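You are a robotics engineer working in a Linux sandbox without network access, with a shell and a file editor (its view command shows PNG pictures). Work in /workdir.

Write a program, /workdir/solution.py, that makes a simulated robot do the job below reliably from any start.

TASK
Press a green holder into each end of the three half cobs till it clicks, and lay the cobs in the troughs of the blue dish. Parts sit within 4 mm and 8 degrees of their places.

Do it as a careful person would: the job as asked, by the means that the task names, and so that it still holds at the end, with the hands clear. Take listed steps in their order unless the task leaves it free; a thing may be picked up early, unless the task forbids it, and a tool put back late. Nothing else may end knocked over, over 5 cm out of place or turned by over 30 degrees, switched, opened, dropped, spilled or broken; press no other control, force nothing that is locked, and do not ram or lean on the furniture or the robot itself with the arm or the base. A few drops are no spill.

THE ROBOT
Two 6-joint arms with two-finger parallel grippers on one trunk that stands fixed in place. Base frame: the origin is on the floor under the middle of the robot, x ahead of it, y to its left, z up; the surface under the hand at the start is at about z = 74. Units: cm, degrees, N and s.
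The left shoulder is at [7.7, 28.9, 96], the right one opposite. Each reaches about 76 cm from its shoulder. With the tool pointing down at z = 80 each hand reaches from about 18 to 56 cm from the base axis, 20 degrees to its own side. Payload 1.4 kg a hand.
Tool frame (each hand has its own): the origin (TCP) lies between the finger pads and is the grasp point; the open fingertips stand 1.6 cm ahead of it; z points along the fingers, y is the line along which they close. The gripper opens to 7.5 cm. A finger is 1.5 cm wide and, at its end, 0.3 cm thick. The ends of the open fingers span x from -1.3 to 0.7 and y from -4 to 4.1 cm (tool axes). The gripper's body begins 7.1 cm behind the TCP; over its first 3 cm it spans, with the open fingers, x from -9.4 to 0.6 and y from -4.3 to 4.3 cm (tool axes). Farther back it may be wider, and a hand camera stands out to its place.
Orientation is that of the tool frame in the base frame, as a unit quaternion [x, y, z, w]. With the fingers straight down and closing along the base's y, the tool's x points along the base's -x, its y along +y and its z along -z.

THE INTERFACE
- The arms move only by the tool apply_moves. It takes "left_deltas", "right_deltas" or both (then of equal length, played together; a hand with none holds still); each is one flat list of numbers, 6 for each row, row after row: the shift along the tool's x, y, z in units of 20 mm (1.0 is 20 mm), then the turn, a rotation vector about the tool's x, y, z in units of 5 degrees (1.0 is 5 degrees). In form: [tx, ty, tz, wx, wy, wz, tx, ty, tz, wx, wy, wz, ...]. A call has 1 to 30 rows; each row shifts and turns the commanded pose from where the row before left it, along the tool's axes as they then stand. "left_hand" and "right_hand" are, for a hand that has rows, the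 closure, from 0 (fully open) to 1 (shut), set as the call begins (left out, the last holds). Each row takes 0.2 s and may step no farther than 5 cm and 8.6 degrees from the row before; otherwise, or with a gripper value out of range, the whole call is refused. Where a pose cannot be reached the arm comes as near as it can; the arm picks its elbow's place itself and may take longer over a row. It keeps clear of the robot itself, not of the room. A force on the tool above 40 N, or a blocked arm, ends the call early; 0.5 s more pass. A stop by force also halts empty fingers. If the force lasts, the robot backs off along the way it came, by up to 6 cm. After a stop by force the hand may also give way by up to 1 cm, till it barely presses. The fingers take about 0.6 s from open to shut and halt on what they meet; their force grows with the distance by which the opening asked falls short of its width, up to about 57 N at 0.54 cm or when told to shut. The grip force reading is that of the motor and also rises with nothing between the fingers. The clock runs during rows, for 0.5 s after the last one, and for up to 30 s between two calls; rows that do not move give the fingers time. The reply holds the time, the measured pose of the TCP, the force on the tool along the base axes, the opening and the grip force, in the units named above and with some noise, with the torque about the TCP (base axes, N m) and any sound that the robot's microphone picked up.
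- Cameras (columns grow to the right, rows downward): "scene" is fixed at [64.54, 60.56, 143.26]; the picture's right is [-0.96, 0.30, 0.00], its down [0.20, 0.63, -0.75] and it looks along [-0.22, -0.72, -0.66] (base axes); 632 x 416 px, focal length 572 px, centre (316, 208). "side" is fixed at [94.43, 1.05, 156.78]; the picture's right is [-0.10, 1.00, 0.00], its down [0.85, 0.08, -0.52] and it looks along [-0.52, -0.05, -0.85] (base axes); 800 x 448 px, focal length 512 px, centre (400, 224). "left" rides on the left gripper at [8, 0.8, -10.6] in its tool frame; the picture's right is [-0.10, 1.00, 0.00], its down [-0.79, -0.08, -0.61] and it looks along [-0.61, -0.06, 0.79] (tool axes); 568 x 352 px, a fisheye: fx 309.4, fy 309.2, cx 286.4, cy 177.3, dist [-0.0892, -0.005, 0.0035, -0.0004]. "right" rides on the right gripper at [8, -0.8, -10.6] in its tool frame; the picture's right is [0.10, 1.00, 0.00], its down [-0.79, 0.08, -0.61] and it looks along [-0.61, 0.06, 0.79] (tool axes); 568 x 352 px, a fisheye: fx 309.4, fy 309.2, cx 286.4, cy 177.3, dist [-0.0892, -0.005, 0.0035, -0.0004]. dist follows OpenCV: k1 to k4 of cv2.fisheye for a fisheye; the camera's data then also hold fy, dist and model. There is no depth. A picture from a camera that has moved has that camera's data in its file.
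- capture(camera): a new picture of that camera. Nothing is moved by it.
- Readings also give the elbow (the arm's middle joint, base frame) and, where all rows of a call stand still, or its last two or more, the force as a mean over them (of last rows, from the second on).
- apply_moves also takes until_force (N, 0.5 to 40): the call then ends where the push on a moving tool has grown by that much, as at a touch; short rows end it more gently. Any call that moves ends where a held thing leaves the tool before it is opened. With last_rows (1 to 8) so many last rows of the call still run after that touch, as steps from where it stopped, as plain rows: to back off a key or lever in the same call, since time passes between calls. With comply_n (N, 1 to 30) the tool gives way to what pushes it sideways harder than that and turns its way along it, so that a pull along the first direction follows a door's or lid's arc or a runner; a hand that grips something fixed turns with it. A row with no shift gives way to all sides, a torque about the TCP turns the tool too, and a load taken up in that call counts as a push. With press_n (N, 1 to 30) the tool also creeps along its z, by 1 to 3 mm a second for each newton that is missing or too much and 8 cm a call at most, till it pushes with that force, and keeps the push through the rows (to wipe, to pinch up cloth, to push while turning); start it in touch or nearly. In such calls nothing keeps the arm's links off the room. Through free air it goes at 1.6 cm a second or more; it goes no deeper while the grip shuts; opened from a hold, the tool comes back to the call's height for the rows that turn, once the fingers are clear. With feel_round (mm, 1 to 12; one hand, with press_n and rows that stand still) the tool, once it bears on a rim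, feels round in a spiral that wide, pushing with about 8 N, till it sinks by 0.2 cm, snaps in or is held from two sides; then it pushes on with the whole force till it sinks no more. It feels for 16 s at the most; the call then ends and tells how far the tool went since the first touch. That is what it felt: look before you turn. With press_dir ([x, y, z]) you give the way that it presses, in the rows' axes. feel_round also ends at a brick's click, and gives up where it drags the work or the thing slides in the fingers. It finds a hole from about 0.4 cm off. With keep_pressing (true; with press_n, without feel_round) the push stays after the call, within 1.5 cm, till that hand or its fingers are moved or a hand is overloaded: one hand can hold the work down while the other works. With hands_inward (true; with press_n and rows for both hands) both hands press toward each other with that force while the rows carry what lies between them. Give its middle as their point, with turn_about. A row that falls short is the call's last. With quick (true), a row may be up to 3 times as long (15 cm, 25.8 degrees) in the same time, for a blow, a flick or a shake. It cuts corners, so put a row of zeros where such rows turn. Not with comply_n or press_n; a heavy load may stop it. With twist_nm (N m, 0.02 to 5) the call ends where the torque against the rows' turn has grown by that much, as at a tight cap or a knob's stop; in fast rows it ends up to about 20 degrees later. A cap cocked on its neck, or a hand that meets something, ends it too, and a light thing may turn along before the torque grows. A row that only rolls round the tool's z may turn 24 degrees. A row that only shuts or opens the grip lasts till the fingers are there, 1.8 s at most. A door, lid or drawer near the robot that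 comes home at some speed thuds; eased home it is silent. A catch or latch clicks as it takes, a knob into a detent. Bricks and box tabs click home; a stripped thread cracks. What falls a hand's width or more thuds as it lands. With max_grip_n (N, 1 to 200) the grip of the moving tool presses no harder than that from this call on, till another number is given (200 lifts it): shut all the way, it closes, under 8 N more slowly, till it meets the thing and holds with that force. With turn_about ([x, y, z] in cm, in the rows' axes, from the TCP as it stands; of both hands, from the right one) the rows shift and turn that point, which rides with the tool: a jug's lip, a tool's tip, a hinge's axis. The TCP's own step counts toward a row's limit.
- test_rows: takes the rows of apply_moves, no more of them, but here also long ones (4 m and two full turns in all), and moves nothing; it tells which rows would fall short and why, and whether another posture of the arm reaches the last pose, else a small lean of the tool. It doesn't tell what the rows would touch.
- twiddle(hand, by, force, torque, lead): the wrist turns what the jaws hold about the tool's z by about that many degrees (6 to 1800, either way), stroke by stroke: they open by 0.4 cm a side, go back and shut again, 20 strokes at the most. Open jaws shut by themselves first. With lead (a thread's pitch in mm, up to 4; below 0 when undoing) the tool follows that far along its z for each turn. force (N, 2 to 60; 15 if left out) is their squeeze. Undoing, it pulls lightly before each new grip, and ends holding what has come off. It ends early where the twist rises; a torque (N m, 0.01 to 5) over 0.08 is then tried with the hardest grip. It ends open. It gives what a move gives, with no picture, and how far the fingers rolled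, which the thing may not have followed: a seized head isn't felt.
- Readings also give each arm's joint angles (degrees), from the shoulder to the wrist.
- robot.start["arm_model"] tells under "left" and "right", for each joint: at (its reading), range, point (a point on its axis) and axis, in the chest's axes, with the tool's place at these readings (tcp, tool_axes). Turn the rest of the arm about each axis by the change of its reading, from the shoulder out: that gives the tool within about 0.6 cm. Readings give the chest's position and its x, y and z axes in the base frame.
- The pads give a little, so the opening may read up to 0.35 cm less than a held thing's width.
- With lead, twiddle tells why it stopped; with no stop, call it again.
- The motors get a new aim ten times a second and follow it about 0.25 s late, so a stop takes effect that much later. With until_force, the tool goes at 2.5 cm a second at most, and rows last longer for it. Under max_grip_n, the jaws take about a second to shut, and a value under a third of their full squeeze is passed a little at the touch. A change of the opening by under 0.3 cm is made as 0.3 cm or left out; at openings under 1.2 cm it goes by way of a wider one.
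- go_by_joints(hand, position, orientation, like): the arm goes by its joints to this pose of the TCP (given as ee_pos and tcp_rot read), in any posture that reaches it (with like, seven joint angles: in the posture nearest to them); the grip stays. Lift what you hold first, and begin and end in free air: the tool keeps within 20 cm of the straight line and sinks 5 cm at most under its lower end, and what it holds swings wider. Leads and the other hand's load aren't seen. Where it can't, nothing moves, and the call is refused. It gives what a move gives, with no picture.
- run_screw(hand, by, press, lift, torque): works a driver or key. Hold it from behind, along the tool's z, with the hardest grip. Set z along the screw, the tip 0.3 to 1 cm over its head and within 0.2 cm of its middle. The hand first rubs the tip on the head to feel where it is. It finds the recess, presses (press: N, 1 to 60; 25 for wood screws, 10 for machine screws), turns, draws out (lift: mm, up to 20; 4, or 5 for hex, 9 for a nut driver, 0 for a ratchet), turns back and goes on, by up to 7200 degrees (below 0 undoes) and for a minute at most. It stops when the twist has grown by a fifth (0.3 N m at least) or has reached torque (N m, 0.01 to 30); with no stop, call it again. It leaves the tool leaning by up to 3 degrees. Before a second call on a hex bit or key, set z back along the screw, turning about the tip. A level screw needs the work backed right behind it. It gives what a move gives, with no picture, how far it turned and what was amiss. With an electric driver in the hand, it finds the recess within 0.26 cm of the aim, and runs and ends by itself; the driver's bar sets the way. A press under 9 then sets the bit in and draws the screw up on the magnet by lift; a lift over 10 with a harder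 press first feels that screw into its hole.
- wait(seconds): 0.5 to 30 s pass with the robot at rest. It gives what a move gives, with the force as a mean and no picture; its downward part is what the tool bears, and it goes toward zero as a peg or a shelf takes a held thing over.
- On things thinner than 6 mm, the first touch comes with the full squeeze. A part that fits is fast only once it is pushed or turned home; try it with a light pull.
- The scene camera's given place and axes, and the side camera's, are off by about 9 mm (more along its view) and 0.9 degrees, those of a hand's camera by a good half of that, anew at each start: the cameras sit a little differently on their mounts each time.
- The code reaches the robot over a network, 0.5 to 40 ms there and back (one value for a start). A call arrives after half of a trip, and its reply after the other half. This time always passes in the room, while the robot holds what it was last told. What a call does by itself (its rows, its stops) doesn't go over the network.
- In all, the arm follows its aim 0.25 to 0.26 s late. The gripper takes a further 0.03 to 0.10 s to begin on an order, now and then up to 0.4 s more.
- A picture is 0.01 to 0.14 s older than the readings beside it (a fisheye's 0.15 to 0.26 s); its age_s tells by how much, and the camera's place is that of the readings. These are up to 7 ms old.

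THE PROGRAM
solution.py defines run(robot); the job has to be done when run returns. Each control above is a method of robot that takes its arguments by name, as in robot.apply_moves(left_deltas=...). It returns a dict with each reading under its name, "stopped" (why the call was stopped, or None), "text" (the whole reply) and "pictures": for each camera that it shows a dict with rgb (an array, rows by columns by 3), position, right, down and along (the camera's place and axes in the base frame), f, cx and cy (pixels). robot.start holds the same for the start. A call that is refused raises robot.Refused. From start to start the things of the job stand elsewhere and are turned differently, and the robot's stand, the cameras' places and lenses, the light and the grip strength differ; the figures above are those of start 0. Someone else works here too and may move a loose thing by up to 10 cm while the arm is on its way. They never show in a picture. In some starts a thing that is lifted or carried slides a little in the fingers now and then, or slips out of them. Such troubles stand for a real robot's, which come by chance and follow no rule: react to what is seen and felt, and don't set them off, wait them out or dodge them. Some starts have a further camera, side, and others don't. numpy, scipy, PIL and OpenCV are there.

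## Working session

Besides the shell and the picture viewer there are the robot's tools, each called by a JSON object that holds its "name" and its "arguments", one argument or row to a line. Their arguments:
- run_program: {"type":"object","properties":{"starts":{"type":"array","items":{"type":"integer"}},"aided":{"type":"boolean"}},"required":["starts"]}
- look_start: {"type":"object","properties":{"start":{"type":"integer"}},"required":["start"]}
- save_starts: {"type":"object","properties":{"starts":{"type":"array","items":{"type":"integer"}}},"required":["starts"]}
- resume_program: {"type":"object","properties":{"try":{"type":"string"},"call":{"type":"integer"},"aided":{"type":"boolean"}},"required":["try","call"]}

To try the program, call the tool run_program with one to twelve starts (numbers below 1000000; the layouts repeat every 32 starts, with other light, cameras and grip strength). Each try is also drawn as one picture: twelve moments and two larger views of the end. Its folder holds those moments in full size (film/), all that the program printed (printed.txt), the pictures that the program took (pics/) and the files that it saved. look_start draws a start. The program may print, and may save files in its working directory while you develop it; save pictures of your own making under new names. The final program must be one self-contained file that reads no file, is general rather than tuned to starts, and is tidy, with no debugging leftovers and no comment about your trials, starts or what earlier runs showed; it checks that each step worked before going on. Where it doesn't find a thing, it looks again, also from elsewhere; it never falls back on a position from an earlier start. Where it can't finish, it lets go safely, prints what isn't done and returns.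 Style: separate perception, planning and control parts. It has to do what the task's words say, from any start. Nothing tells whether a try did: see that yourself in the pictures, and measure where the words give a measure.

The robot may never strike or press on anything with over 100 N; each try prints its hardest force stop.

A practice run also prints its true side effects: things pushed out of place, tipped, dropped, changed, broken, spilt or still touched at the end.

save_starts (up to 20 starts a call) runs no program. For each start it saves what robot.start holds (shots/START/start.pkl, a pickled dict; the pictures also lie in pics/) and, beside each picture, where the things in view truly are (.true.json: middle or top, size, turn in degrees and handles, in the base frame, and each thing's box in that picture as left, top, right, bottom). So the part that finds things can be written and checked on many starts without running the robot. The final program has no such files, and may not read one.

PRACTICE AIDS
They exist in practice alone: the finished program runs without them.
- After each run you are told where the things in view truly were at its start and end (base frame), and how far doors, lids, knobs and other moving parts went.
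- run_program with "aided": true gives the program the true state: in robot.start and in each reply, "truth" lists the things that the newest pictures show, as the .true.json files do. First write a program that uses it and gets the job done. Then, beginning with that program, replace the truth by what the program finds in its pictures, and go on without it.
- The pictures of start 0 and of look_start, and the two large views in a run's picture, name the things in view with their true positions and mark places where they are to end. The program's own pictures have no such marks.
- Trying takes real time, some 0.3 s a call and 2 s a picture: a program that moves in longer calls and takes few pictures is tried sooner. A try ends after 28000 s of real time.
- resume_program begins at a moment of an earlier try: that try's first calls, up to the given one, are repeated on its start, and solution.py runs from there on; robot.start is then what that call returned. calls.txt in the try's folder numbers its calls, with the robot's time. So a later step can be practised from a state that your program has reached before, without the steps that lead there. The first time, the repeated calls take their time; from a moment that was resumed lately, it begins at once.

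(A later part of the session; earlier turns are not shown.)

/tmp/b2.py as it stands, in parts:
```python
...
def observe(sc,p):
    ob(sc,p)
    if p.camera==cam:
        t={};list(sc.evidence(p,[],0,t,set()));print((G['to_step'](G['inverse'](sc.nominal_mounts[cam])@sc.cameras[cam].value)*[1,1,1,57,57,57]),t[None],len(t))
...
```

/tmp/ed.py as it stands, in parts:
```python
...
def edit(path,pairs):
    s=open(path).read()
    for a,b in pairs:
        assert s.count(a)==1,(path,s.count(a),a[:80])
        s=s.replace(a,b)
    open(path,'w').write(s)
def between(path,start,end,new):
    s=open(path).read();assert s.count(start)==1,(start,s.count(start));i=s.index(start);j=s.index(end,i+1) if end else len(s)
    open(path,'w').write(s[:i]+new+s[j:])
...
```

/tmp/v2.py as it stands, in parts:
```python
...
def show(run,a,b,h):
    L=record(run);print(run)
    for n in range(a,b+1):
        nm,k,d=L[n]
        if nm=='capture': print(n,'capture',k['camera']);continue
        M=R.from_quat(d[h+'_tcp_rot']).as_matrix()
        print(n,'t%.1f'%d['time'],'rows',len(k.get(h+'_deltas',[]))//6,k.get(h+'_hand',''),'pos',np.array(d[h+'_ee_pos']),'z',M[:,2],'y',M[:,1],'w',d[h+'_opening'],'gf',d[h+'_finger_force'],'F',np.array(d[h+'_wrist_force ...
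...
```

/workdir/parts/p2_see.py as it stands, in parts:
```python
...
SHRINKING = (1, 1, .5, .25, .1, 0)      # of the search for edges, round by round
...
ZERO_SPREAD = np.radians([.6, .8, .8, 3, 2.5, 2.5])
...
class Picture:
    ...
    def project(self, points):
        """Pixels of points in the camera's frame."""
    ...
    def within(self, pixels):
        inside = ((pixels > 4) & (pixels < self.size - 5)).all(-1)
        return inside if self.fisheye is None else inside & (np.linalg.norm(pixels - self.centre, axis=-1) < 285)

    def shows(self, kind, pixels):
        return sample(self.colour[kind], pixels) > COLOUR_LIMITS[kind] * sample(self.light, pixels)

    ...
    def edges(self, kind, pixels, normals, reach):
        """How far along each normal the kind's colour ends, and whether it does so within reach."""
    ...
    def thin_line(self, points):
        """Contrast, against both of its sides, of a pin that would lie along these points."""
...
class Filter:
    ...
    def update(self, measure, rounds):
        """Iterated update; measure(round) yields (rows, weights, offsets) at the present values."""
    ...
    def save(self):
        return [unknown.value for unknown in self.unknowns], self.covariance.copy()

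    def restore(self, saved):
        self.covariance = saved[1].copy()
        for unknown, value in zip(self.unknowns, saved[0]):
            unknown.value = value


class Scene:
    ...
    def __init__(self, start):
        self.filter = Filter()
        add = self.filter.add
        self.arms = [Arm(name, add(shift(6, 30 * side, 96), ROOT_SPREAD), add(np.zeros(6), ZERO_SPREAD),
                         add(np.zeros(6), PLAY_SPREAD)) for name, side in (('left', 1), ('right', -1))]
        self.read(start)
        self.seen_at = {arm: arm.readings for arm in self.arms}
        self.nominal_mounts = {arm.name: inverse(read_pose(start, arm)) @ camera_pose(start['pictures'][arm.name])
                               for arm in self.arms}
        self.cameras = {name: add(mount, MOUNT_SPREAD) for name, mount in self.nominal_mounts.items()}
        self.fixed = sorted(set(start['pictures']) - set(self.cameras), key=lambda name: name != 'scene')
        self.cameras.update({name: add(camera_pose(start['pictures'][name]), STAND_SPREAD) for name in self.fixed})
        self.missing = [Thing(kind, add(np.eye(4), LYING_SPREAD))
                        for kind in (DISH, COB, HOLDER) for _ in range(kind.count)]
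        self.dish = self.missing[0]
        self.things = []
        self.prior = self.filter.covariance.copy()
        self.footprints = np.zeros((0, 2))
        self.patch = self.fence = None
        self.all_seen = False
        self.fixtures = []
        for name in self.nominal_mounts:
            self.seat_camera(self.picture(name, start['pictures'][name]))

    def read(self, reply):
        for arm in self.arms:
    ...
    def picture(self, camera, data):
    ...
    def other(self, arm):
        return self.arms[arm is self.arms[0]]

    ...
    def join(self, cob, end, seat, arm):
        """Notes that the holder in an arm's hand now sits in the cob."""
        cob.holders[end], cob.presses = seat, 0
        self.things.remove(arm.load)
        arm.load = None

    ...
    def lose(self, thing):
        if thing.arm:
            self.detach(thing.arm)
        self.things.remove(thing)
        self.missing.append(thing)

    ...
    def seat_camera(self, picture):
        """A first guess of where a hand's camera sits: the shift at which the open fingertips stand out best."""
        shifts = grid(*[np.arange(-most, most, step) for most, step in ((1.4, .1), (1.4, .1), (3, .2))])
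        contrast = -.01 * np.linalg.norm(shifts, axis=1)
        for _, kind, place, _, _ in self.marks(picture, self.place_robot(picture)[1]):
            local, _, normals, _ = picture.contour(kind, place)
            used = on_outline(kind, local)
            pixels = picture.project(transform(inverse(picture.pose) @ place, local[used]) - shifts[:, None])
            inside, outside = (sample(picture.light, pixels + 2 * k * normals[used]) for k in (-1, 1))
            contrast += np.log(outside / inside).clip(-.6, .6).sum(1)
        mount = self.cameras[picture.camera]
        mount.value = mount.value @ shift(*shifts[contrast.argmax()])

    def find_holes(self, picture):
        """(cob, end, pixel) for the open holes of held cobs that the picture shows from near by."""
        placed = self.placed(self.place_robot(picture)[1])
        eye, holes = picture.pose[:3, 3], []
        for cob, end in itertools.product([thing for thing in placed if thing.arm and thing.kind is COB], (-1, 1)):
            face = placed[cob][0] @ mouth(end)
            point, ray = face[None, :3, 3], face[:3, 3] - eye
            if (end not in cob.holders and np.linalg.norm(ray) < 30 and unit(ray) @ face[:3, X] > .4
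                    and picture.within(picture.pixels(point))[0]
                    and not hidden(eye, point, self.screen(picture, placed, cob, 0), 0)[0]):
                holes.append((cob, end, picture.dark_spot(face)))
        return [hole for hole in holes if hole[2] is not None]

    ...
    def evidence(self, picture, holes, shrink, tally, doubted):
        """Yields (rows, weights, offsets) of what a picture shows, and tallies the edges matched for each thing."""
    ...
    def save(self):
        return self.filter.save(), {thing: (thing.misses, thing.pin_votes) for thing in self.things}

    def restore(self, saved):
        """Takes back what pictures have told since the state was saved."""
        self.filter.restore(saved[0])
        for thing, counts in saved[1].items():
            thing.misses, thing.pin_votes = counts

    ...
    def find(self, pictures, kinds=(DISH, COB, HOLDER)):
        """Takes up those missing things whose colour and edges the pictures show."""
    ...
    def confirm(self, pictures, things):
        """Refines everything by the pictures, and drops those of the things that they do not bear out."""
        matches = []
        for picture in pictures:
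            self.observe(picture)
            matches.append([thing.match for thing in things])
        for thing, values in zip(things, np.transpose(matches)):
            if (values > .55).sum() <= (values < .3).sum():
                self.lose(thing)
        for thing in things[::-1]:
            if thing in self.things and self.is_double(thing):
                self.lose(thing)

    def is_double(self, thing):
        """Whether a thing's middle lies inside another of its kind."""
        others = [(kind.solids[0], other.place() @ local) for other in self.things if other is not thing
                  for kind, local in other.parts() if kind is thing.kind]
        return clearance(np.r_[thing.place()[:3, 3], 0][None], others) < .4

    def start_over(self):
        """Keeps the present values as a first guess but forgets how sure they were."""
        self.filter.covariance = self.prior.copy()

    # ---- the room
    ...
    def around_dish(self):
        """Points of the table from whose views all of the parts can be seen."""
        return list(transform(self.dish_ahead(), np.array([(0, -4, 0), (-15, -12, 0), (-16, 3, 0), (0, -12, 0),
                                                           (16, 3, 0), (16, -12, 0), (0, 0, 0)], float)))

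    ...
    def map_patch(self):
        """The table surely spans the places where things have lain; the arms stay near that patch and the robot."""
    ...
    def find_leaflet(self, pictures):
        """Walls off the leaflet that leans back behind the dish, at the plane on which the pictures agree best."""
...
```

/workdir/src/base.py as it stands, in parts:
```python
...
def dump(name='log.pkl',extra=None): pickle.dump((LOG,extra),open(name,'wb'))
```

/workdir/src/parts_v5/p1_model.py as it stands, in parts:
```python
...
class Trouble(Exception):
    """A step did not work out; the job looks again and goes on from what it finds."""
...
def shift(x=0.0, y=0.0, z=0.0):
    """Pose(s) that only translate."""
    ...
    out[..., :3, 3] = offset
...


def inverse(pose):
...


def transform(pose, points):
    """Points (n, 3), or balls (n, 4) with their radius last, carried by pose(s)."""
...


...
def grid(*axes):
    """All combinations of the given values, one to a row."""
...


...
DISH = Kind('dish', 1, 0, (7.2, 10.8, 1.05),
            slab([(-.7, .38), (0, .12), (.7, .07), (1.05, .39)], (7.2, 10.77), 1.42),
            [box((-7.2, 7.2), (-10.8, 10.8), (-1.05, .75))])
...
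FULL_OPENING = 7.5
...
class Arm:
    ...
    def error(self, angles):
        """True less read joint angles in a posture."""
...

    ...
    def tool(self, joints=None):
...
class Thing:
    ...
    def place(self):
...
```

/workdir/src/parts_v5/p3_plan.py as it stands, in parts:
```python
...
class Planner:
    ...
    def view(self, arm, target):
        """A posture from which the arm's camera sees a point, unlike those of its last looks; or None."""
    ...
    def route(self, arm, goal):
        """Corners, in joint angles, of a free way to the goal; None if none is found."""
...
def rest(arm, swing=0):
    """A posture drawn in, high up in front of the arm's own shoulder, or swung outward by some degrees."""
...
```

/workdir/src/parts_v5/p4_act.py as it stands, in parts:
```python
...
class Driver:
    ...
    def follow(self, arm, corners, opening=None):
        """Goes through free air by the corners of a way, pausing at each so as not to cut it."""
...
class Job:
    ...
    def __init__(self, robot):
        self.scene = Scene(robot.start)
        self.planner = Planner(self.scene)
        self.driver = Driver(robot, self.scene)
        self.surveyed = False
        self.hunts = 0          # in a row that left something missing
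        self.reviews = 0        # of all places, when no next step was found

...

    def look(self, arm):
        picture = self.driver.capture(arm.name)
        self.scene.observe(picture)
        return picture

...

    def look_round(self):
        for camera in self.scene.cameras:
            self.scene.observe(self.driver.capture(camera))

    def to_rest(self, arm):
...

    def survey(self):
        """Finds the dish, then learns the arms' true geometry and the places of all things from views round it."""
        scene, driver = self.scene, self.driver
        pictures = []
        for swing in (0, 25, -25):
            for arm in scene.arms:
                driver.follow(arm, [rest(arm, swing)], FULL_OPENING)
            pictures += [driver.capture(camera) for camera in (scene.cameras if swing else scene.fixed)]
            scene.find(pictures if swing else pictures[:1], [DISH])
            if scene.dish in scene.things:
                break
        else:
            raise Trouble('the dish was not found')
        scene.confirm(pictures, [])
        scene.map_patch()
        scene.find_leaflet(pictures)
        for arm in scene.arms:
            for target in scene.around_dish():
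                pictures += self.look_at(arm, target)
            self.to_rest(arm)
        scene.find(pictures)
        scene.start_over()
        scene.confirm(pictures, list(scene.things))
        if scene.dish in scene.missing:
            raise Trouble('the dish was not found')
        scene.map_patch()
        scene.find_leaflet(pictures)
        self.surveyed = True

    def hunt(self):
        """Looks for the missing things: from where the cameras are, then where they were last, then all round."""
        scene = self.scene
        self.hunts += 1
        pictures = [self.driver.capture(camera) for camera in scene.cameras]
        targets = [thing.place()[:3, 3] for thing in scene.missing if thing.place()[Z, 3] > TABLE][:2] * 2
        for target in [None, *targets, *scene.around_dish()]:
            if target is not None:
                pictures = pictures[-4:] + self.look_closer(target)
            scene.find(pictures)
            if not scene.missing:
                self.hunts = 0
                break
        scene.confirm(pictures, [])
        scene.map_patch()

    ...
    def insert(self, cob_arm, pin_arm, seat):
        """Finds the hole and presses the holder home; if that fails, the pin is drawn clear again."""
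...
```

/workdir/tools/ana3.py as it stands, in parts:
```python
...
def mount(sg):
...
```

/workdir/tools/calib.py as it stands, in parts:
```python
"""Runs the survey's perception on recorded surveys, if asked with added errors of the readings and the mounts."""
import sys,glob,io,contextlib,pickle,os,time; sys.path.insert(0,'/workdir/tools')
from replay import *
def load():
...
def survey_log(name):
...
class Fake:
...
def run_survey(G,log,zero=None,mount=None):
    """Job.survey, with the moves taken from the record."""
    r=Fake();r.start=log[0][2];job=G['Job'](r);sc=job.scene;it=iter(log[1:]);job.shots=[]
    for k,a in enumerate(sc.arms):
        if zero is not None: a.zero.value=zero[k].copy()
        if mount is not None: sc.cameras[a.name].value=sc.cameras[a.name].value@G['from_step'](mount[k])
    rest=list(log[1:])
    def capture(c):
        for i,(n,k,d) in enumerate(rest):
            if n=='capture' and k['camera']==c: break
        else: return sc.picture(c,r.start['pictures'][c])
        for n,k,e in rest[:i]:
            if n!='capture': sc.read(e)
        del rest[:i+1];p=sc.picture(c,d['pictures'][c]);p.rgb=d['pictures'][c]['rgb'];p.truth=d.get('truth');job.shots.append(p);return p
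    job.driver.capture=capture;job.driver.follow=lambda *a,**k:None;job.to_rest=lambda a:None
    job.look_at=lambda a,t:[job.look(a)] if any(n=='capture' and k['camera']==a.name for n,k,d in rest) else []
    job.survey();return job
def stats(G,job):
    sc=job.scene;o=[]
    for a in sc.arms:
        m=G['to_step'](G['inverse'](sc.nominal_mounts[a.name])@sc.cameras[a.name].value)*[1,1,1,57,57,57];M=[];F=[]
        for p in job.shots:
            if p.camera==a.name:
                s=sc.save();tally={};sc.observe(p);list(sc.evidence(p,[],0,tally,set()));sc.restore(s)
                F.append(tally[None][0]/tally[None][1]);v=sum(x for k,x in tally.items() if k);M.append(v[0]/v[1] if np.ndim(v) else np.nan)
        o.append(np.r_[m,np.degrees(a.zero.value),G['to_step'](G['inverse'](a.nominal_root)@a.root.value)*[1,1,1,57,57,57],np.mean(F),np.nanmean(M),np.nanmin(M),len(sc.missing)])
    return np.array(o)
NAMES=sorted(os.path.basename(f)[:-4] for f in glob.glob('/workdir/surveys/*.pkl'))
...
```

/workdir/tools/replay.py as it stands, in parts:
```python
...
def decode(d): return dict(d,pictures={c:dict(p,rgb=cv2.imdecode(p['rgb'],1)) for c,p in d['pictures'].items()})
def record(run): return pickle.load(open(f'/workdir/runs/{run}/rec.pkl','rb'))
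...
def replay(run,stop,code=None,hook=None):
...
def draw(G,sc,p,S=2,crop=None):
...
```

View /tmp/a.png

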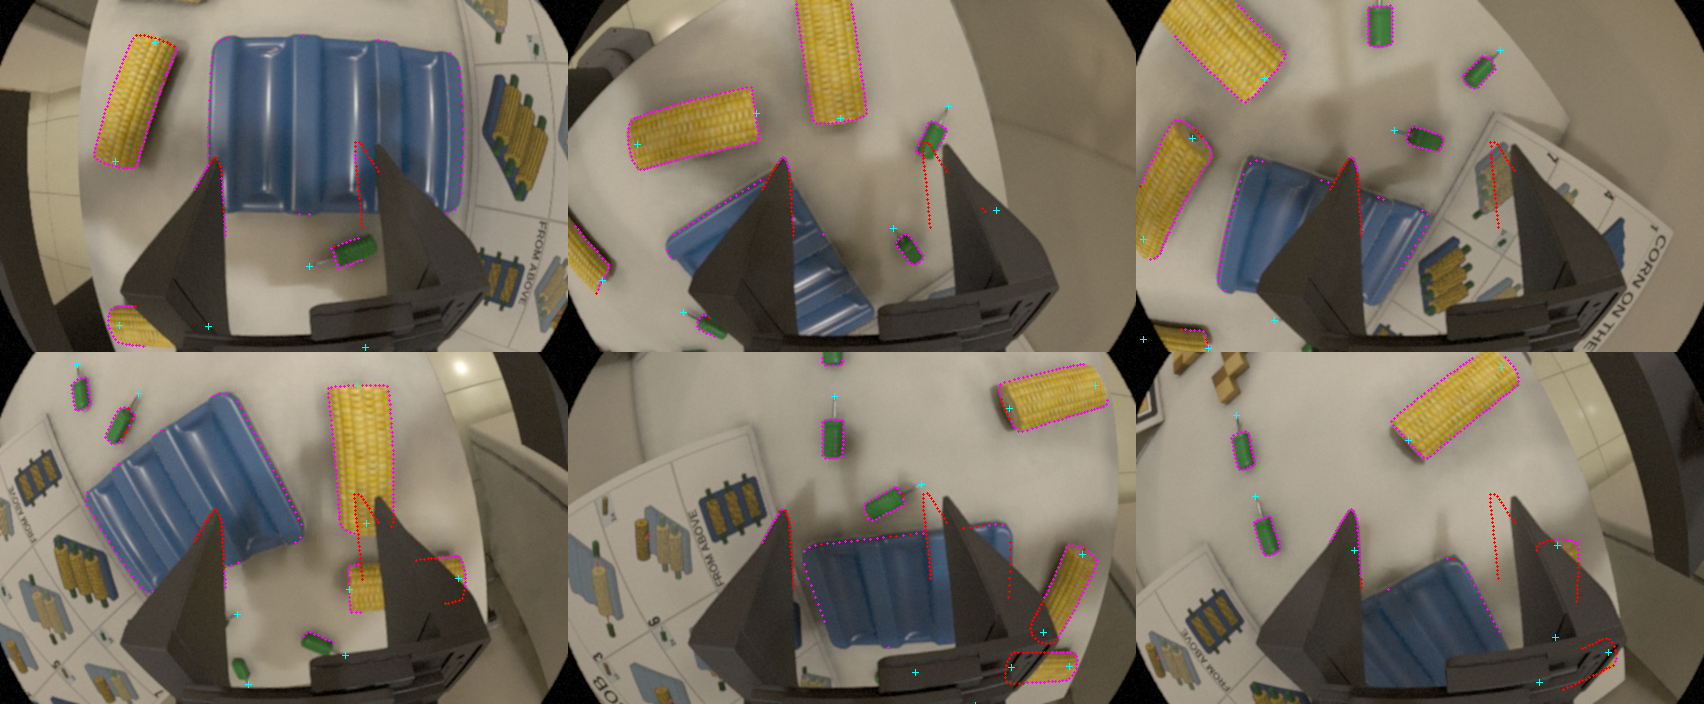

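```bash
cd /workdir && cat > /tmp/e3.py <<'E'
import sys; sys.path.insert(0,'/workdir/tools'); from ed import *
edit(P2,[('''"""A first guess of where a hand's camera sits: the shift at which the open fingertips stand out best."""''',
 '''"""Finds where a hand's camera sits: first the shift at which the open fingertips stand out best, then their edges."""'''),
("""        mount.value = mount.value @ shift(*shifts[contrast.argmax()])
""","""        mount.value = mount.value @ shift(*shifts[contrast.argmax()])
        self.filter.update(lambda shrink: self.evidence(picture, [], shrink, {}, set()), SHRINKING[-2:] * 2)
"""),
("""        self.prior = self.filter.covariance.copy()
        self.footprints""","""        self.footprints"""),
("""            self.seat_camera(self.picture(name, start['pictures'][name]))
""","""            self.seat_camera(self.picture(name, start['pictures'][name]))
        self.prior = self.filter.covariance.copy()
""")])
E
python3 /tmp/e3.py; cat >> tools/calib.py <<'E'
E
export OMP_NUM_THREADS=1 OPENBLAS_NUM_THREADS=1; timeout 560 python3 tools/calib.py > /tmp/cal0.txt 2>&1; python3 - <<'E'
import pickle,numpy as np
np.set_printoptions(precision=2,suppress=True,linewidth=200)
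for n,o in pickle.load(open('/tmp/cal.pkl','rb')):
    for k in (0,1):
        if o[k,-4]<.48 or o[k,-3]<.92 or o[k,-2]<.8 or o[k,-1]: print(n,'LR'[k],o[k,:3],o[k,6:12],o[k,-4:])
E
tail -3 /tmp/cal0.txt
```

```text
019_start15 L [ 0.44 -0.3  -0.45] [ 0.06  0.43  2.78 -9.04 -0.04 -1.86] [0.58 0.94 0.78 1.  ]
019_start15 R [ 0.2   0.5  -0.07] [ 0.4   0.39  0.96  0.87  0.65 -2.17] [0.57 0.98 0.94 1.  ]
019_start26 L [0.02 0.05 0.5 ] [ 0.12 -1.07  1.17  1.36  1.27 -3.87] [0.58 0.92 0.81 0.  ]
020_start18 L [-0.25 -0.42  0.14] [ 0.04  0.1   1.14  1.63 -0.98  1.24] [0.43 0.86 0.78 0.  ]
020_start3 L [0.25 0.06 0.53] [-0.17 -1.35  0.48  1.45  0.18  0.74] [0.61 0.91 0.79 0.  ]
020_start31 L [-0.33  0.07  0.48] [ 0.38  0.6  -0.11 -1.    1.53 -2.04] [0.58 0.9  0.77 0.  ]
020_start47 L [-0.73  0.33  0.8 ] [ 0.18  0.58  1.88 -7.82  0.26 -1.49] [0.61 0.95 0.89 1.  ]
020_start47 R [-0.1  -0.22 -0.36] [ 0.02 -0.19  0.61  1.7   0.86 -2.89] [0.62 0.96 0.93 1.  ]
022_start14 R [-0.35 -0.12 -0.62] [-0.85 -0.44  1.24 -2.79 -4.87  1.76] [0.62 0.83 0.66 0.  ]
022_start6 L [-0.04  0.06 -0.28] [0.44 0.1  0.38 2.02 1.89 2.08] [0.54 0.92 0.81 0.  ]
022_start6 R [ 0.07 -0.09  0.74] [-0.27 -0.27  0.77 -0.92 -1.19  0.12] [0.47 0.96 0.93 0.  ]
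023_start16 L [0.07 0.47 0.02] [-0.06 -0.7   0.63  0.78 -0.65  1.76] [0.42 0.94 0.89 0.  ]
023_start16 R [ 0.27 -0.24  0.03] [-0.48 -0.91  0.54 -0.2  -1.93 -0.01] [0.56 0.91 0.85 0.  ]
023_start23 L [-0.41 -0.12 -0.53] [-0.19  0.25  1.24 -1.77 -0.85  1.56] [0.65 0.9  0.45 0.  ]
023_start25 L [ 0.03 -0.14  0.47] [-0.02 -1.33  1.1   1.62 -0.06 -0.  ] [0.54 0.97 0.92 1.  ]
023_start25 R [-0.24 -0.05  0.51] [ 0.43  1.11 -2.    6.58  2.   -3.42] [0.66 0.95 0.9  1.  ]
024_start45 L [-0.08  0.36  0.68] [0.48 0.09 1.13 0.86 2.01 3.42] [0.46 0.92 0.87 0.  ]
024_start79 L [0.61 0.26 0.73] [ 0.56  0.34  2.9  -9.31  0.83 -0.83] [0.49 0.94 0.89 2.  ]
024_start79 R [-0.02 -0.04 -0.38] [ 0.13  1.03  0.01  1.53  0.78 -2.45] [0.58 0.95 0.92 2.  ]
025_start79 L [0.62 0.28 0.74] [ 0.4   0.26  1.78 -8.78  0.72 -1.03] [0.48 0.93 0.88 3.  ]
025_start79 R [-0.01 -0.03 -0.39] [ 0.17  0.9   0.17  1.49  0.79 -2.43] [0.58 0.95 0.91 3.  ]
mean [ 0.03  0.05  0.12  0.21 -0.02  0.01 -0.04 -0.2   0.68 -0.2  -0.17 -0.5   0.05 -0.16 -0.09  0.08 -0.71 -0.01  0.6   0.95  0.88  0.19] 
std  [0.29 0.33 0.61 0.34 0.37 0.31 0.46 0.76 0.87 3.34 1.83 2.32 1.13 0.39 0.58 0.33 0.48 0.11 0.07 0.02 0.07 0.59] 
max  [0.73 0.78 1.92 0.85 0.83 0.8  1.15 2.03 3.38 9.31 4.87 7.96 2.91 1.15 2.09 1.25 2.19 0.28 0.84 0.99 0.97 3.  ]
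```

```bash
cd /workdir && cat > /tmp/b3.py <<'E'
import sys; sys.path.insert(0,'/workdir/tools')
from calib import *
G=load();name=sys.argv[1];cam=sys.argv[2]
job=run_survey(G,survey_log(name));sc=job.scene;ims=[]
for p in job.shots:
    s=sc.save();sc.observe(p);print(p.camera[:2],' '.join('%s%.1f'%(t.kind.name[0],t.match) if t.match==t.match else '    ' for t in sc.things))
    if p.camera==cam: ims.append(draw(G,sc,p,1))
    sc.restore(s)
T=[t for p in job.shots for t in p.truth or []];KIND={'corn dish':'dish','half corn cob':'cob','corn holder':'holder'}
for t in sc.things:
    c=(t.place()@G['shift'](1.1*(t.kind.name=='holder')))[:3,3];u=min((u for u in T if KIND.get(u['name'])==t.kind.name),key=lambda u:np.linalg.norm(u['centre']-c));print(t.kind.name,c,u['centre']-c)
ims=(ims+[ims[0]*0]*6)[:6];cv2.imwrite('/tmp/a.png',np.vstack([np.hstack(ims[:3]),np.hstack(ims[3:])]))
E
export OMP_NUM_THREADS=1 OPENBLAS_NUM_THREADS=1; timeout 200 python3 /tmp/b3.py 023_start23 left;timeout 200 python3 /tmp/b3.py 022_start14 right
```

```text
sc d0.9 c1.0 c1.0 c0.0 h1.0 h1.0 h1.0 h1.0 h1.0 h1.0
si d0.8 c1.0 c0.8 c0.0 h0.9 h1.0 h1.0 h1.0 h1.0 h1.0
le d1.0 c1.0 c1.0      h1.0 h1.0                h1.0
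le d1.0           c0.0           h1.0      h0.9     
le d0.9 c1.0      c0.9 h1.0      h1.0 h1.0 h1.0 h1.0
le d1.0 c1.0      c1.0 h1.0      h1.0           h1.0
le d1.0 c1.0 c1.0 c1.0 h1.0 h1.0                h1.0
le d0.8 c1.0 c0.9      h1.0 h1.0                h1.0
le d0.9 c1.0      c1.0 h1.0 h1.0 h1.0           h1.0
ri d1.0      c0.8 c1.0 h1.0 h1.0 h0.9 h1.0 h1.0     
ri d0.5 c0.9      c0.9                h1.0          
ri d0.3 c0.9      c1.0           h0.9 h1.0 h1.0     
ri d1.0 c1.0 c1.0 c1.0           h1.0 h1.0 h1.0     
ri d0.8      c1.0 c0.9 h1.0 h1.0 h1.0 h1.0      h1.0
ri d0.6 c1.0 c0.8 c1.0 h0.9 h1.0                    
ri d1.0 c1.0      c1.0 h1.0 h1.0      h1.0      h1.0
dish [ 53.41 -10.83  75.05] [ 0.29  0.23 -0.05]
cob [39.59  1.15 76.24] [ 0.11  0.15 -0.04]
cob [ 27.95 -10.75  76.25] [ 0.15  0.15 -0.05]
cob [59.16  6.32 76.23] [0.14 0.18 0.07]
holder [ 40.86 -16.14  74.9 ] [0.24 0.14 0.  ]
holder [ 33.39 -21.94  74.9 ] [ 0.31  0.24 -0.  ]
holder [65.2  -4.93 74.9 ] [0.2  0.23 0.  ]
holder [65.59  5.49 74.93] [ 0.11  0.21 -0.03]
holder [73.22 -0.82 74.9 ] [0.18 0.22 0.  ]
holder [ 47.77 -25.78  74.9 ] [ 0.33  0.28 -0.  ]
sc d1.0 c1.0 c1.0 c1.0 h1.0 h1.0 h0.9 h1.0 h1.0 h1.0
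si d1.0 c1.0      c0.9      h1.0      h1.0 h1.0 h1.0
le d1.0 c0.9 c0.8      h0.8           h1.0 h1.0     
le d0.9           c1.0                h0.0 h1.0 h1.0
le d1.0 c1.0      c1.0                h1.0 h1.0 h1.0
le d1.0 c1.0      c0.9                h0.9          
le d1.0 c1.0           h0.9 h1.0 h1.0               
le      c0.9 c1.0 c1.0 h0.9 h1.0                h1.0
le d1.0 c0.7 c0.9                     h1.0          
ri d0.9 c1.0 c1.0 c1.0                h1.0 h1.0 h1.0
ri d0.8 c1.0 c1.0 c1.0 h1.0           h0.9 h1.0 h1.0
ri d0.8 c0.9      c1.0 h1.0 h1.0 h1.0 h0.9 h1.0 h1.0
ri d0.9 c0.9 c0.0 c1.0 h1.0 h0.9 h1.0 h0.8 h0.9 h1.0
ri d0.9 c1.0 c0.0 c1.0 h1.0           h1.0 h1.0 h1.0
dish [49.47 36.76 75.03] [ 0.63 -1.06 -0.03]
cob [31.6  33.38 76.26] [ 0.6  -0.88 -0.06]
cob [33.22 14.88 76.25] [ 0.38 -0.88 -0.05]
cob [33.31 54.28 76.25] [ 0.79 -0.88 -0.05]
holder [44.34 23.81 74.9 ] [ 0.56 -1.01 -0.  ]
holder [55.7   8.19 74.91] [ 0.4  -0.99 -0.01]
holder [54.95 17.61 74.9 ] [ 0.35 -1.01 -0.  ]
holder [48.77 48.98 74.88] [ 0.73 -1.08  0.02]
holder [51.69 57.57 74.91] [ 0.71 -1.07 -0.01]
holder [42.02 57.09 74.91] [ 0.78 -1.09 -0.01]
```

```bash
cd /workdir && cat > /tmp/b4.py <<'E'
import sys; sys.path.insert(0,'/workdir/tools')
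from calib import *
import warnings; warnings.simplefilter('ignore')
base=dict(pickle.load(open('/tmp/cal.pkl','rb')))
def one(a):
    name,seed=a;G=load();rng=np.random.default_rng(seed)
    z=np.radians(rng.normal(size=(2,6))*[.6,.8,.8,4,3,3])
    err=np.degrees(z)-base[name][:,6:12]
    try: job=run_survey(G,survey_log(name),z)
    except G['Trouble'] as e: return name,seed,err,None
    return name,seed,err,stats(G,job)
from multiprocessing import Pool
jobs=[(n,int(sys.argv[1])*1000+i) for i,n in enumerate(NAMES)]
bad=0
with Pool(2) as P:
    for name,seed,err,o in P.imap(one,jobs):
        if o is None: print(name,seed,'TROUBLE',err.round(1).tolist());bad+=1;continue
        for k in(0,1):
            d=o[k]-base[name][k]
            if not d[-3]>-.06 or abs(d[9:12]).max()>2.5 or d[-1]>0: print(name,seed,'LR'[k],'first error',err[k].round(1),'diff',d[6:12].round(1),o[k,-4:],flush=True);bad+=1
print('bad',bad,'of',2*len(jobs))
E
export OMP_NUM_THREADS=1 OPENBLAS_NUM_THREADS=1; timeout 560 python3 /tmp/b4.py 1; timeout 280 python3 /tmp/b4.py 2
```

```text
019_start15 1001 L first error [ 0.5 -0.5 -3.7 13.9 -4.5  0.8] diff [ 0.5 -0.5 -3.7 13.9 -4.5  0.8] [0.58 0.01 0.   5.  ]
019_start15 1001 R first error [-0.3 -0.9 -1.2  1.7 -0.3  8.5] diff [-0.3 -0.5 -0.3  0.6 -0.1  0.1] [0.57 0.97 0.92 5.  ]
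020_start47 1011 TROUBLE [[-0.6, -0.2, -3.3, 9.0, 4.3, 2.9], [-0.3, 2.0, 0.9, -0.7, -2.7, 8.9]]
022_start5 1019 L first error [ 0.2  0.4 -2.9 10.7  1.3  7.1] diff [-0.7  0.1 -3.   1.  -0.4 -2.5] [0.59 0.64 0.31 0.  ]
023_start17 1024 L first error [-1.4 -0.8  2.6 -4.1  0.1  4.8] diff [-0.2 -0.8  0.5 -0.1 -0.   0. ] [0.58 0.94 0.9  2.  ]
023_start17 1024 R first error [-0.7 -1.2 -0.2  3.3 -4.7 -4.7] diff [-0.1 -0.4  0.1  0.1  0.   0.1] [0.57 0.95 0.88 2.  ]
023_start25 1028 L first error [ 0.1  1.2 -1.5  2.7 -4.7  6.5] diff [ 0.  -0.7  0.7 -0.3 -0.1  0. ] [0.53 0.97 0.92 3.  ]
023_start25 1028 R first error [ 1.2 -0.5  2.1 -1.  -8.9  4.1] diff [ 0.5 -0.1  1.  -1.5 -0.6  0.1] [0.66 0.94 0.85 3.  ]
023_start5 1029 L first error [ 0.   1.3 -1.7  9.3 -1.6  6.5] diff [-0.2 -0.3  0.1  0.1  0.  -0.1] [0.63 0.96 0.89 1.  ]
023_start5 1029 R first error [ 0.5 -1.5  0.6 -0.4  0.1 -2.6] diff [-0.1 -0.1 -0.1  0.2 -0.  -0. ] [0.6  0.96 0.94 1.  ]
024_start30 1032 L first error [ 0.8  2.2 -2.9  6.3  6.2  1.3] diff [ 0.4  4.  -2.5  7.9  2.1  0.4] [0.65 0.27 0.02 1.  ]
024_start30 1032 R first error [ 0.2  1.3 -2.4 -2.2  1.   8.5] diff [-0.5  0.2 -0.2  0.   0.   0.1] [0.7  0.98 0.93 1.  ]
024_start45 1035 L first error [-1.1 -0.1 -0.7  3.6 -0.7 -3.3] diff [-0.1  0.1 -0.3  0.3  0.  -0. ] [0.46 0.91 0.87 1.  ]
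024_start45 1035 R first error [ 0.7 -0.  -2.5  3.8  0.   2.4] diff [ 0.2 -0.  -0.2  0.3  0.1  0. ] [0.84 0.92 0.9  1.  ]
bad 14 of 84
022_start9 2021 L first error [ 0.4 -0.1 -0.5  1.3  1.8  1.8] diff [ 0.2 -0.2  0.   0.1  0.  -0. ] [0.64 0.97 0.96 1.  ]
022_start9 2021 R first error [ 0.5 -1.9 -1.1 -9.3  4.  -0.2] diff [ 0.2 -0.3 -0.9  1.3  0.   0.1] [0.58 0.96 0.93 1.  ]
023_start23 2026 L first error [-0.3 -0.1 -2.8  7.4  2.8 -2.4] diff [ 0.2 -0.5 -0.1 -1.4  0.5 -0.2] [0.65 0.9  0.45 1.  ]
023_start23 2026 R first error [-1.1  0.1  0.6 -5.6 -1.4  2.4] diff [-0.  -0.1 -0.3  0.2 -0.1 -0.1] [0.64 0.94 0.9  1.  ]
023_start24 2027 L first error [  0.1   1.3  -1.2 -12.7   1.3  -5.8] diff [ 0.1  0.3 -0.1 -0.1  0.   0.1] [0.6  0.97 0.93 1.  ]
023_start24 2027 R first error [ 0.2  1.  -1.5 -4.7  0.2  2.1] diff [ 0.  -0.2  0.2 -0.1 -0.   0. ] [0.7  0.97 0.95 1.  ]
024_start27 2030 L first error [-0.4  1.6 -1.7  8.5 -3.  -2.8] diff [ 0.  -0.1 -0.6  0.6 -0.  -0. ] [0.56 0.94 0.9  1.  ]
024_start27 2030 R first error [ 1.3 -0.2  0.1 -7.7  3.4  7.4] diff [ 0.4 -0.3  0.3 -0.3 -0.1  0. ] [0.65 0.92 0.83 1.  ]
025_start79 2041 L first error [-0.7  1.7 -3.  12.5  6.3 -1.2] diff [-0.4 -1.5 -2.2  4.9 -0.1 -0.4] [0.49 0.63 0.34 2.  ]
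bad 9 of 84
```

```bash
cd /workdir && cat > /tmp/e4.py <<'E'
import sys; sys.path.insert(0,'/workdir/tools'); from ed import *
edit(P2,[("""    def find_holes(self, picture):""",'''    def turn_wrist(self, arm, picture):
        """A first guess of how a wrist's readings err: the angles that put the blue of a picture on the dish."""
        errors = np.radians(grid([0], [0], [0], *[np.arange(-15, 16, 1.5)] * 3))
        points = grid(np.arange(-12, 13, 1.6), np.arange(-15.2, 16, 1.6), [.5])
        weights = np.where((abs(points) < DISH.half_size).all(1), 1, -1)
        readings = picture.postures[arm][0]
        cameras = arm.tool(readings + arm.error(readings) + errors) @ self.cameras[arm.name].value
        pixels = picture.project(transform(inverse(cameras) @ self.dish.place(), points))
        score = (picture.shows(DISH, pixels) & picture.within(pixels)) @ weights - ((errors / ZERO_SPREAD) ** 2).sum(1) / 2
        arm.zero.value = arm.zero.value + errors[score.argmax()]

    def find_holes(self, picture):'''),
("""        self.prior = self.filter.covariance.copy()
""","""        self.prior = self.filter.save()
"""),
('''    def start_over(self):
        """Keeps the present values as a first guess but forgets how sure they were."""
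        self.filter.covariance = self.prior.copy()
''','''    def refit(self, pictures):
        """Fits everything anew, from its present value; True if the things bear out what both hands' cameras show."""
        self.filter.covariance = self.prior[1].copy()
        matches = self.confirm(pictures, list(self.things))
        shares = [matches[[picture.camera == arm.name for picture in pictures]] for arm in self.arms]
        return all((share > .7).sum() > 3 * (share <= .7).sum() for share in shares)

    def forget(self):
        for thing in list(self.things):
            self.lose(thing)
        self.filter.restore(self.prior)
        self.footprints, self.all_seen = self.footprints[:0], False
'''),
("""            if thing in self.things and self.is_double(thing):
                self.lose(thing)
""","""            if thing in self.things and self.is_double(thing):
                self.lose(thing)
        return np.array(matches)
"""),
('''"""Refines everything by the pictures, and drops those of the things that they do not bear out."""''',
 '''"""Refines everything by the pictures, drops those of the things that they do not bear out; gives the matches."""'''),
])
between(P4,"    def survey(self):","    def hunt(self):",'''    def find_dish(self):
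        """Pictures, taken with the arms drawn in, in which the dish has been found."""
        scene, driver = self.scene, self.driver
        pictures = []
        for swing in (0, 25, -25):
            for arm in scene.arms:
                driver.follow(arm, [rest(arm, swing)], FULL_OPENING)
            pictures += [driver.capture(camera) for camera in (scene.cameras if swing else scene.fixed)]
            scene.find(pictures if swing else pictures[:1], [DISH])
            if scene.dish in scene.things:
                scene.confirm(pictures, [])
                return pictures
        raise Trouble('the dish was not found')

    def survey(self):
        """Learns the arms' true geometry and the places of all things from views round the dish."""
        scene = self.scene
        scene.forget()
        self.surveys += 1
        pictures = self.find_dish()
        scene.map_patch()
        scene.find_leaflet(pictures)
        for arm in scene.arms:
            for target in scene.around_dish():
                for picture in self.view_of(arm, target):
                    if all(earlier.camera != arm.name for earlier in pictures):
                        scene.turn_wrist(arm, picture)
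                    scene.observe(picture)
                    pictures.append(picture)
            self.to_rest(arm)
        scene.find(pictures)
        agreed = scene.refit(pictures)
        scene.observe(self.driver.capture(scene.fixed[0]))
        if scene.dish in scene.missing or self.surveys < 3 and (scene.dish.match < .5 or not agreed):
            raise Trouble('the views of the parts do not agree')
        scene.map_patch()
        scene.find_leaflet(pictures)
        self.surveyed = True

''')
between(P4,"    def look(self, arm):","    def look_round(self):",'''    def view_of(self, arm, target):
        """A picture, in a list, of a point from a new side; none if the arm finds no such place."""
        posture = self.planner.view(arm, target)
        way = None if posture is None else self.planner.route(arm, posture)
        if way is None:
            return []
        self.driver.follow(arm, way[1:], None if arm.load else FULL_OPENING)
        return [self.driver.capture(arm.name)]

    def look_closer(self, target):
        """The same by whichever arm is better placed for it, with the scene refined by it."""
        arm = min(self.scene.arms, key=lambda arm: np.linalg.norm(target - arm.root.value[:3, 3]) + 30 * bool(arm.load))
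        pictures = self.view_of(arm, target) or self.view_of(self.scene.other(arm), target)
        for picture in pictures:
            self.scene.observe(picture)
        return pictures

''')
edit(P4,[("""        self.surveyed = False
""","""        self.surveys, self.surveyed = 0, False
""")])
edit('/workdir/tools/calib.py',[("job.look_at=lambda a,t:[job.look(a)] if","job.view_of=lambda a,t:[capture(a.name)] if"),
("""    rest=list(log[1:])""","""    sc.prior=sc.filter.save();rest=list(log[1:]);job.surveys=5;rf=sc.refit
    def refit(p): job.agreed=rf(p);return job.agreed
    sc.refit=refit"""),
("else: return sc.picture(c,r.start['pictures'][c])","else: return [p for p in job.shots if p.camera==c][0]"),
("len(sc.missing)])","len(sc.missing)+100*(not job.agreed)])")])
E
python3 /tmp/e4.py; grep -n "self.look(\|look_at\|start_over" parts/*.py tools/*.py src/dev.py; export OMP_NUM_THREADS=1 OPENBLAS_NUM_THREADS=1; timeout 560 python3 tools/calib.py > /tmp/cal0.txt 2>&1; cat > /tmp/show.py <<'E'
import pickle,numpy as np
np.set_printoptions(precision=2,suppress=True,linewidth=200)
for n,o in pickle.load(open('/tmp/cal.pkl','rb')):
    if isinstance(o,str): print(n,o);continue
    for k in (0,1):
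        if o[k,-4]<.4 or o[k,-3]<.9 or o[k,-2]<.75 or o[k,-1]: print(n,'LR'[k],o[k,:3],o[k,6:12],o[k,-4:])
E
python3 /tmp/show.py; tail -3 /tmp/cal0.txt
```

```text
tools/t_survey.py:15:    sc.start_over();sc.confirm(pics);print(len(sc.things),*compare(sc,tr),time.time()-t0);print('votes',np.array([t.pin_votes for t in sc.things]))
019_start15 L [ 0.44 -0.3  -0.44] [-0.09  0.27  2.94 -9.08 -0.04 -1.86] [0.58 0.93 0.77 1.  ]
019_start15 R [ 0.2   0.5  -0.07] [ 0.25  0.43  1.02  0.76  0.63 -2.16] [0.57 0.98 0.94 1.  ]
020_start18 L [-0.26 -0.42  0.14] [ 0.03  0.1   1.17  1.61 -0.98  1.25] [0.43 0.86 0.78 0.  ]
022_start14 R [-0.35 -0.12 -0.62] [-0.86 -0.45  1.21 -2.74 -4.88  1.76] [0.62 0.83 0.66 0.  ]
023_start23 L [-0.41 -0.12 -0.53] [-0.19  0.25  1.25 -1.77 -0.85  1.57] [0.65 0.9  0.45 0.  ]
023_start25 L [ 0.03 -0.14  0.47] [-0.02 -1.3   1.08  1.64 -0.05  0.01] [0.54 0.97 0.92 1.  ]
023_start25 R [-0.24 -0.05  0.51] [ 0.41  1.14 -2.03  6.59  2.   -3.43] [0.66 0.95 0.9  1.  ]
mean [ 0.03  0.05  0.12  0.2  -0.01  0.01 -0.05 -0.2   0.75 -0.24 -0.16 -0.49  0.07 -0.15 -0.08  0.06 -0.72 -0.01  0.6   0.95  0.88  0.05] 
std  [0.29 0.33 0.61 0.34 0.37 0.31 0.45 0.74 0.94 3.38 1.83 2.33 1.08 0.39 0.56 0.31 0.47 0.11 0.07 0.02 0.07 0.21] 
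max  [0.74 0.78 1.92 0.85 0.83 0.81 1.16 2.02 3.95 9.35 4.88 8.2  2.64 1.18 1.74 1.24 2.18 0.28 0.84 0.99 0.97 1.  ]
```

```bash
cd /workdir; export OMP_NUM_THREADS=1 OPENBLAS_NUM_THREADS=1; timeout 280 python3 /tmp/b4.py 1; timeout 280 python3 /tmp/b4.py 2
```

```text
bad 0 of 84
bad 0 of 84
```

```bash
cd /workdir && cat > /tmp/c1.py <<'E'
import sys,io,contextlib; sys.path.insert(0,'/workdir/tools')
from replay import *
def one(run):
    out=[];ims=[]
    def hook(job,r,G):
        sc=job.scene;ol=sc.observe_load
        def f(p,t):
            ol(p,t)
            if t.kind.name=='holder':
                c=[p.thin_line(G['transform'](t.place(),G['grid'](e*np.linspace(2.2,3.6,9),[0],[0]))) for e in(1,-1)]
                out.append('%d:%.2f/%.2f'%(r.n,*c));ims.append((r.n,draw(G,sc,p,1)))
        sc.observe_load=f
    with contextlib.redirect_stdout(io.StringIO()): replay(run,800,hook=hook)
    return run,out,ims
from multiprocessing import Pool
with Pool(2) as P:
    for run,out,ims in P.imap(one,['025_start111','025_start36','024_start27','023_start22']):
        print(run,*out,flush=True);pickle.dump(ims,open(f'/tmp/ims_{run}.pkl','wb'))
E
export OMP_NUM_THREADS=1 OPENBLAS_NUM_THREADS=1; timeout 570 python3 /tmp/c1.py
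```

```text
025_start111 229:0.05/0.02 232:0.05/0.01 271:0.26/0.01 274:0.11/0.02 368:0.04/0.00 371:0.07/0.01 405:0.04/0.01 408:0.09/0.02 554:0.16/0.01 557:0.17/0.01 676:0.03/0.02 679:0.02/0.01 697:0.03/0.01 766:0.04/0.03 769:0.09/0.02
025_start36 115:0.07/0.06 118:0.08/0.19 153:0.14/0.01 156:0.09/0.10 232:0.10/0.17 235:0.07/0.14 273:0.03/0.02 276:0.05/0.04 369:0.17/0.02 372:0.13/0.02 403:0.06/0.04 406:0.01/0.03
024_start27 112:0.12/0.04 115:0.06/0.02 147:0.11/0.02 150:0.07/0.01 218:0.05/0.01 221:0.03/0.04 254:0.07/0.02 257:0.07/0.03 357:0.05/0.04 360:0.04/0.01 393:0.08/0.00 396:0.04/0.00
023_start22 119:0.04/0.06 122:0.03/0.05 155:0.06/0.01 158:0.04/0.01 246:0.08/0.02 249:0.11/0.00 283:0.04/0.04 286:0.03/0.04 378:0.06/0.01 381:0.08/0.02 414:0.08/0.02 417:0.07/0.03
```

```bash
cd /workdir && python3 - <<'E'
import pickle,cv2,numpy as np
a=dict(pickle.load(open('/tmp/ims_025_start111.pkl','rb')));b=dict(pickle.load(open('/tmp/ims_025_start36.pkl','rb')))
ims=[a[229],a[676],a[679],b[118],b[232],b[406]]
cv2.imwrite('/tmp/a.png',np.hstack([cv2.resize(i[0:230,210:370],None,fx=1.6,fy=1.6) for i in ims]))
E
```

```text
(no output)
```

View /tmp/a.png

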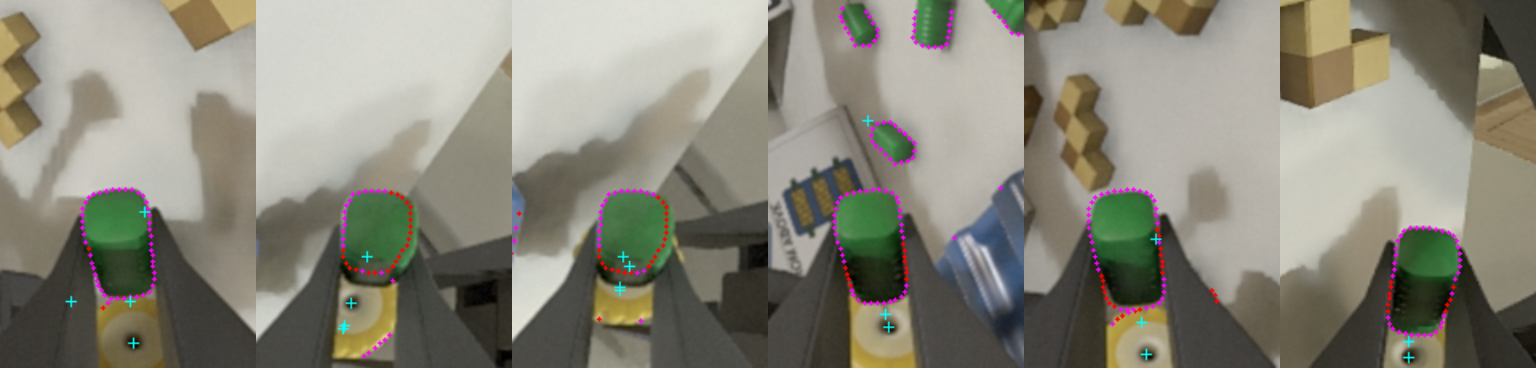

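```bash
cd /workdir && cat > /tmp/c2.py <<'E'
import sys; sys.path.insert(0,'/workdir/tools')
from replay import *
log=record('025_start111')
for n in (91,118,132,579,621,663,671,676,697,740):
    T=[t for t in log[n][2].get('truth',[]) if 'holder' in t['name']]
    print(n,log[n][0],[(t['centre'],t.get('turn'),t.get('size')) for t in T if abs(t['centre'][0]-58)<6 and abs(t['centre'][1]-7)<6 or n>670][:3])
print(T[0])
ims=[np.ascontiguousarray(decode(log[n][2])['pictures']['right']['rgb'][0:130,220:360,::-1]) for n in (118,132,579,621,663)]
cv2.imwrite('/tmp/a.png',np.hstack([cv2.resize(i,None,fx=2.3,fy=2.3,interpolation=cv2.INTER_CUBIC) for i in ims]))
E
python3 /tmp/c2.py | cut -c1-330
```

```text
91 capture [([59.1, 8.2, 74.9], None, [1.8, 1.8, 5.8])]
118 capture [([59.1, 8.2, 74.9], None, [1.8, 1.8, 5.8])]
132 capture [([59.1, 8.2, 74.9], None, [1.8, 1.8, 5.8])]
579 capture [([59.1, 8.2, 74.9], None, [1.8, 1.8, 5.8])]
621 capture [([59.1, 8.2, 74.9], None, [1.8, 1.8, 5.8])]
663 capture [([59.1, 8.2, 74.9], None, [1.8, 1.8, 5.8])]
671 apply_moves [([59.6, -15.2, 76.9], None, [1.8, 1.8, 5.8]), ([63.0, -1.3, 76.9], None, [1.8, 1.8, 5.8]), ([58.5, 7.9, 78.2], None, [1.8, 1.8, 5.8])]
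676 capture [([59.6, -15.2, 76.9], None, [1.8, 1.8, 5.8]), ([63.0, -1.3, 76.9], None, [1.8, 1.8, 5.8]), ([42.5, -9.0, 80.9], None, [1.8, 1.8, 5.8])]
697 capture [([59.6, -15.2, 76.9], None, [1.8, 1.8, 5.8]), ([63.0, -1.3, 76.9], None, [1.8, 1.8, 5.8]), ([43.8, -5.6, 81.1], None, [1.8, 1.8, 5.8])]
740 capture [([59.6, -15.2, 76.9], None, [1.8, 1.8, 5.8]), ([63.0, -1.3, 76.9], None, [1.8, 1.8, 5.8]), ([41.4, -9.7, 74.9], None, [1.8, 1.8, 5.8])]
{'name': 'corn holder', 'centre': [59.6, -15.2, 76.9], 'size': [1.8, 1.8, 5.8], 'yaw': -42.0, 'tilt': 90, 'foot_top_z': [76.0, 77.9]}
```

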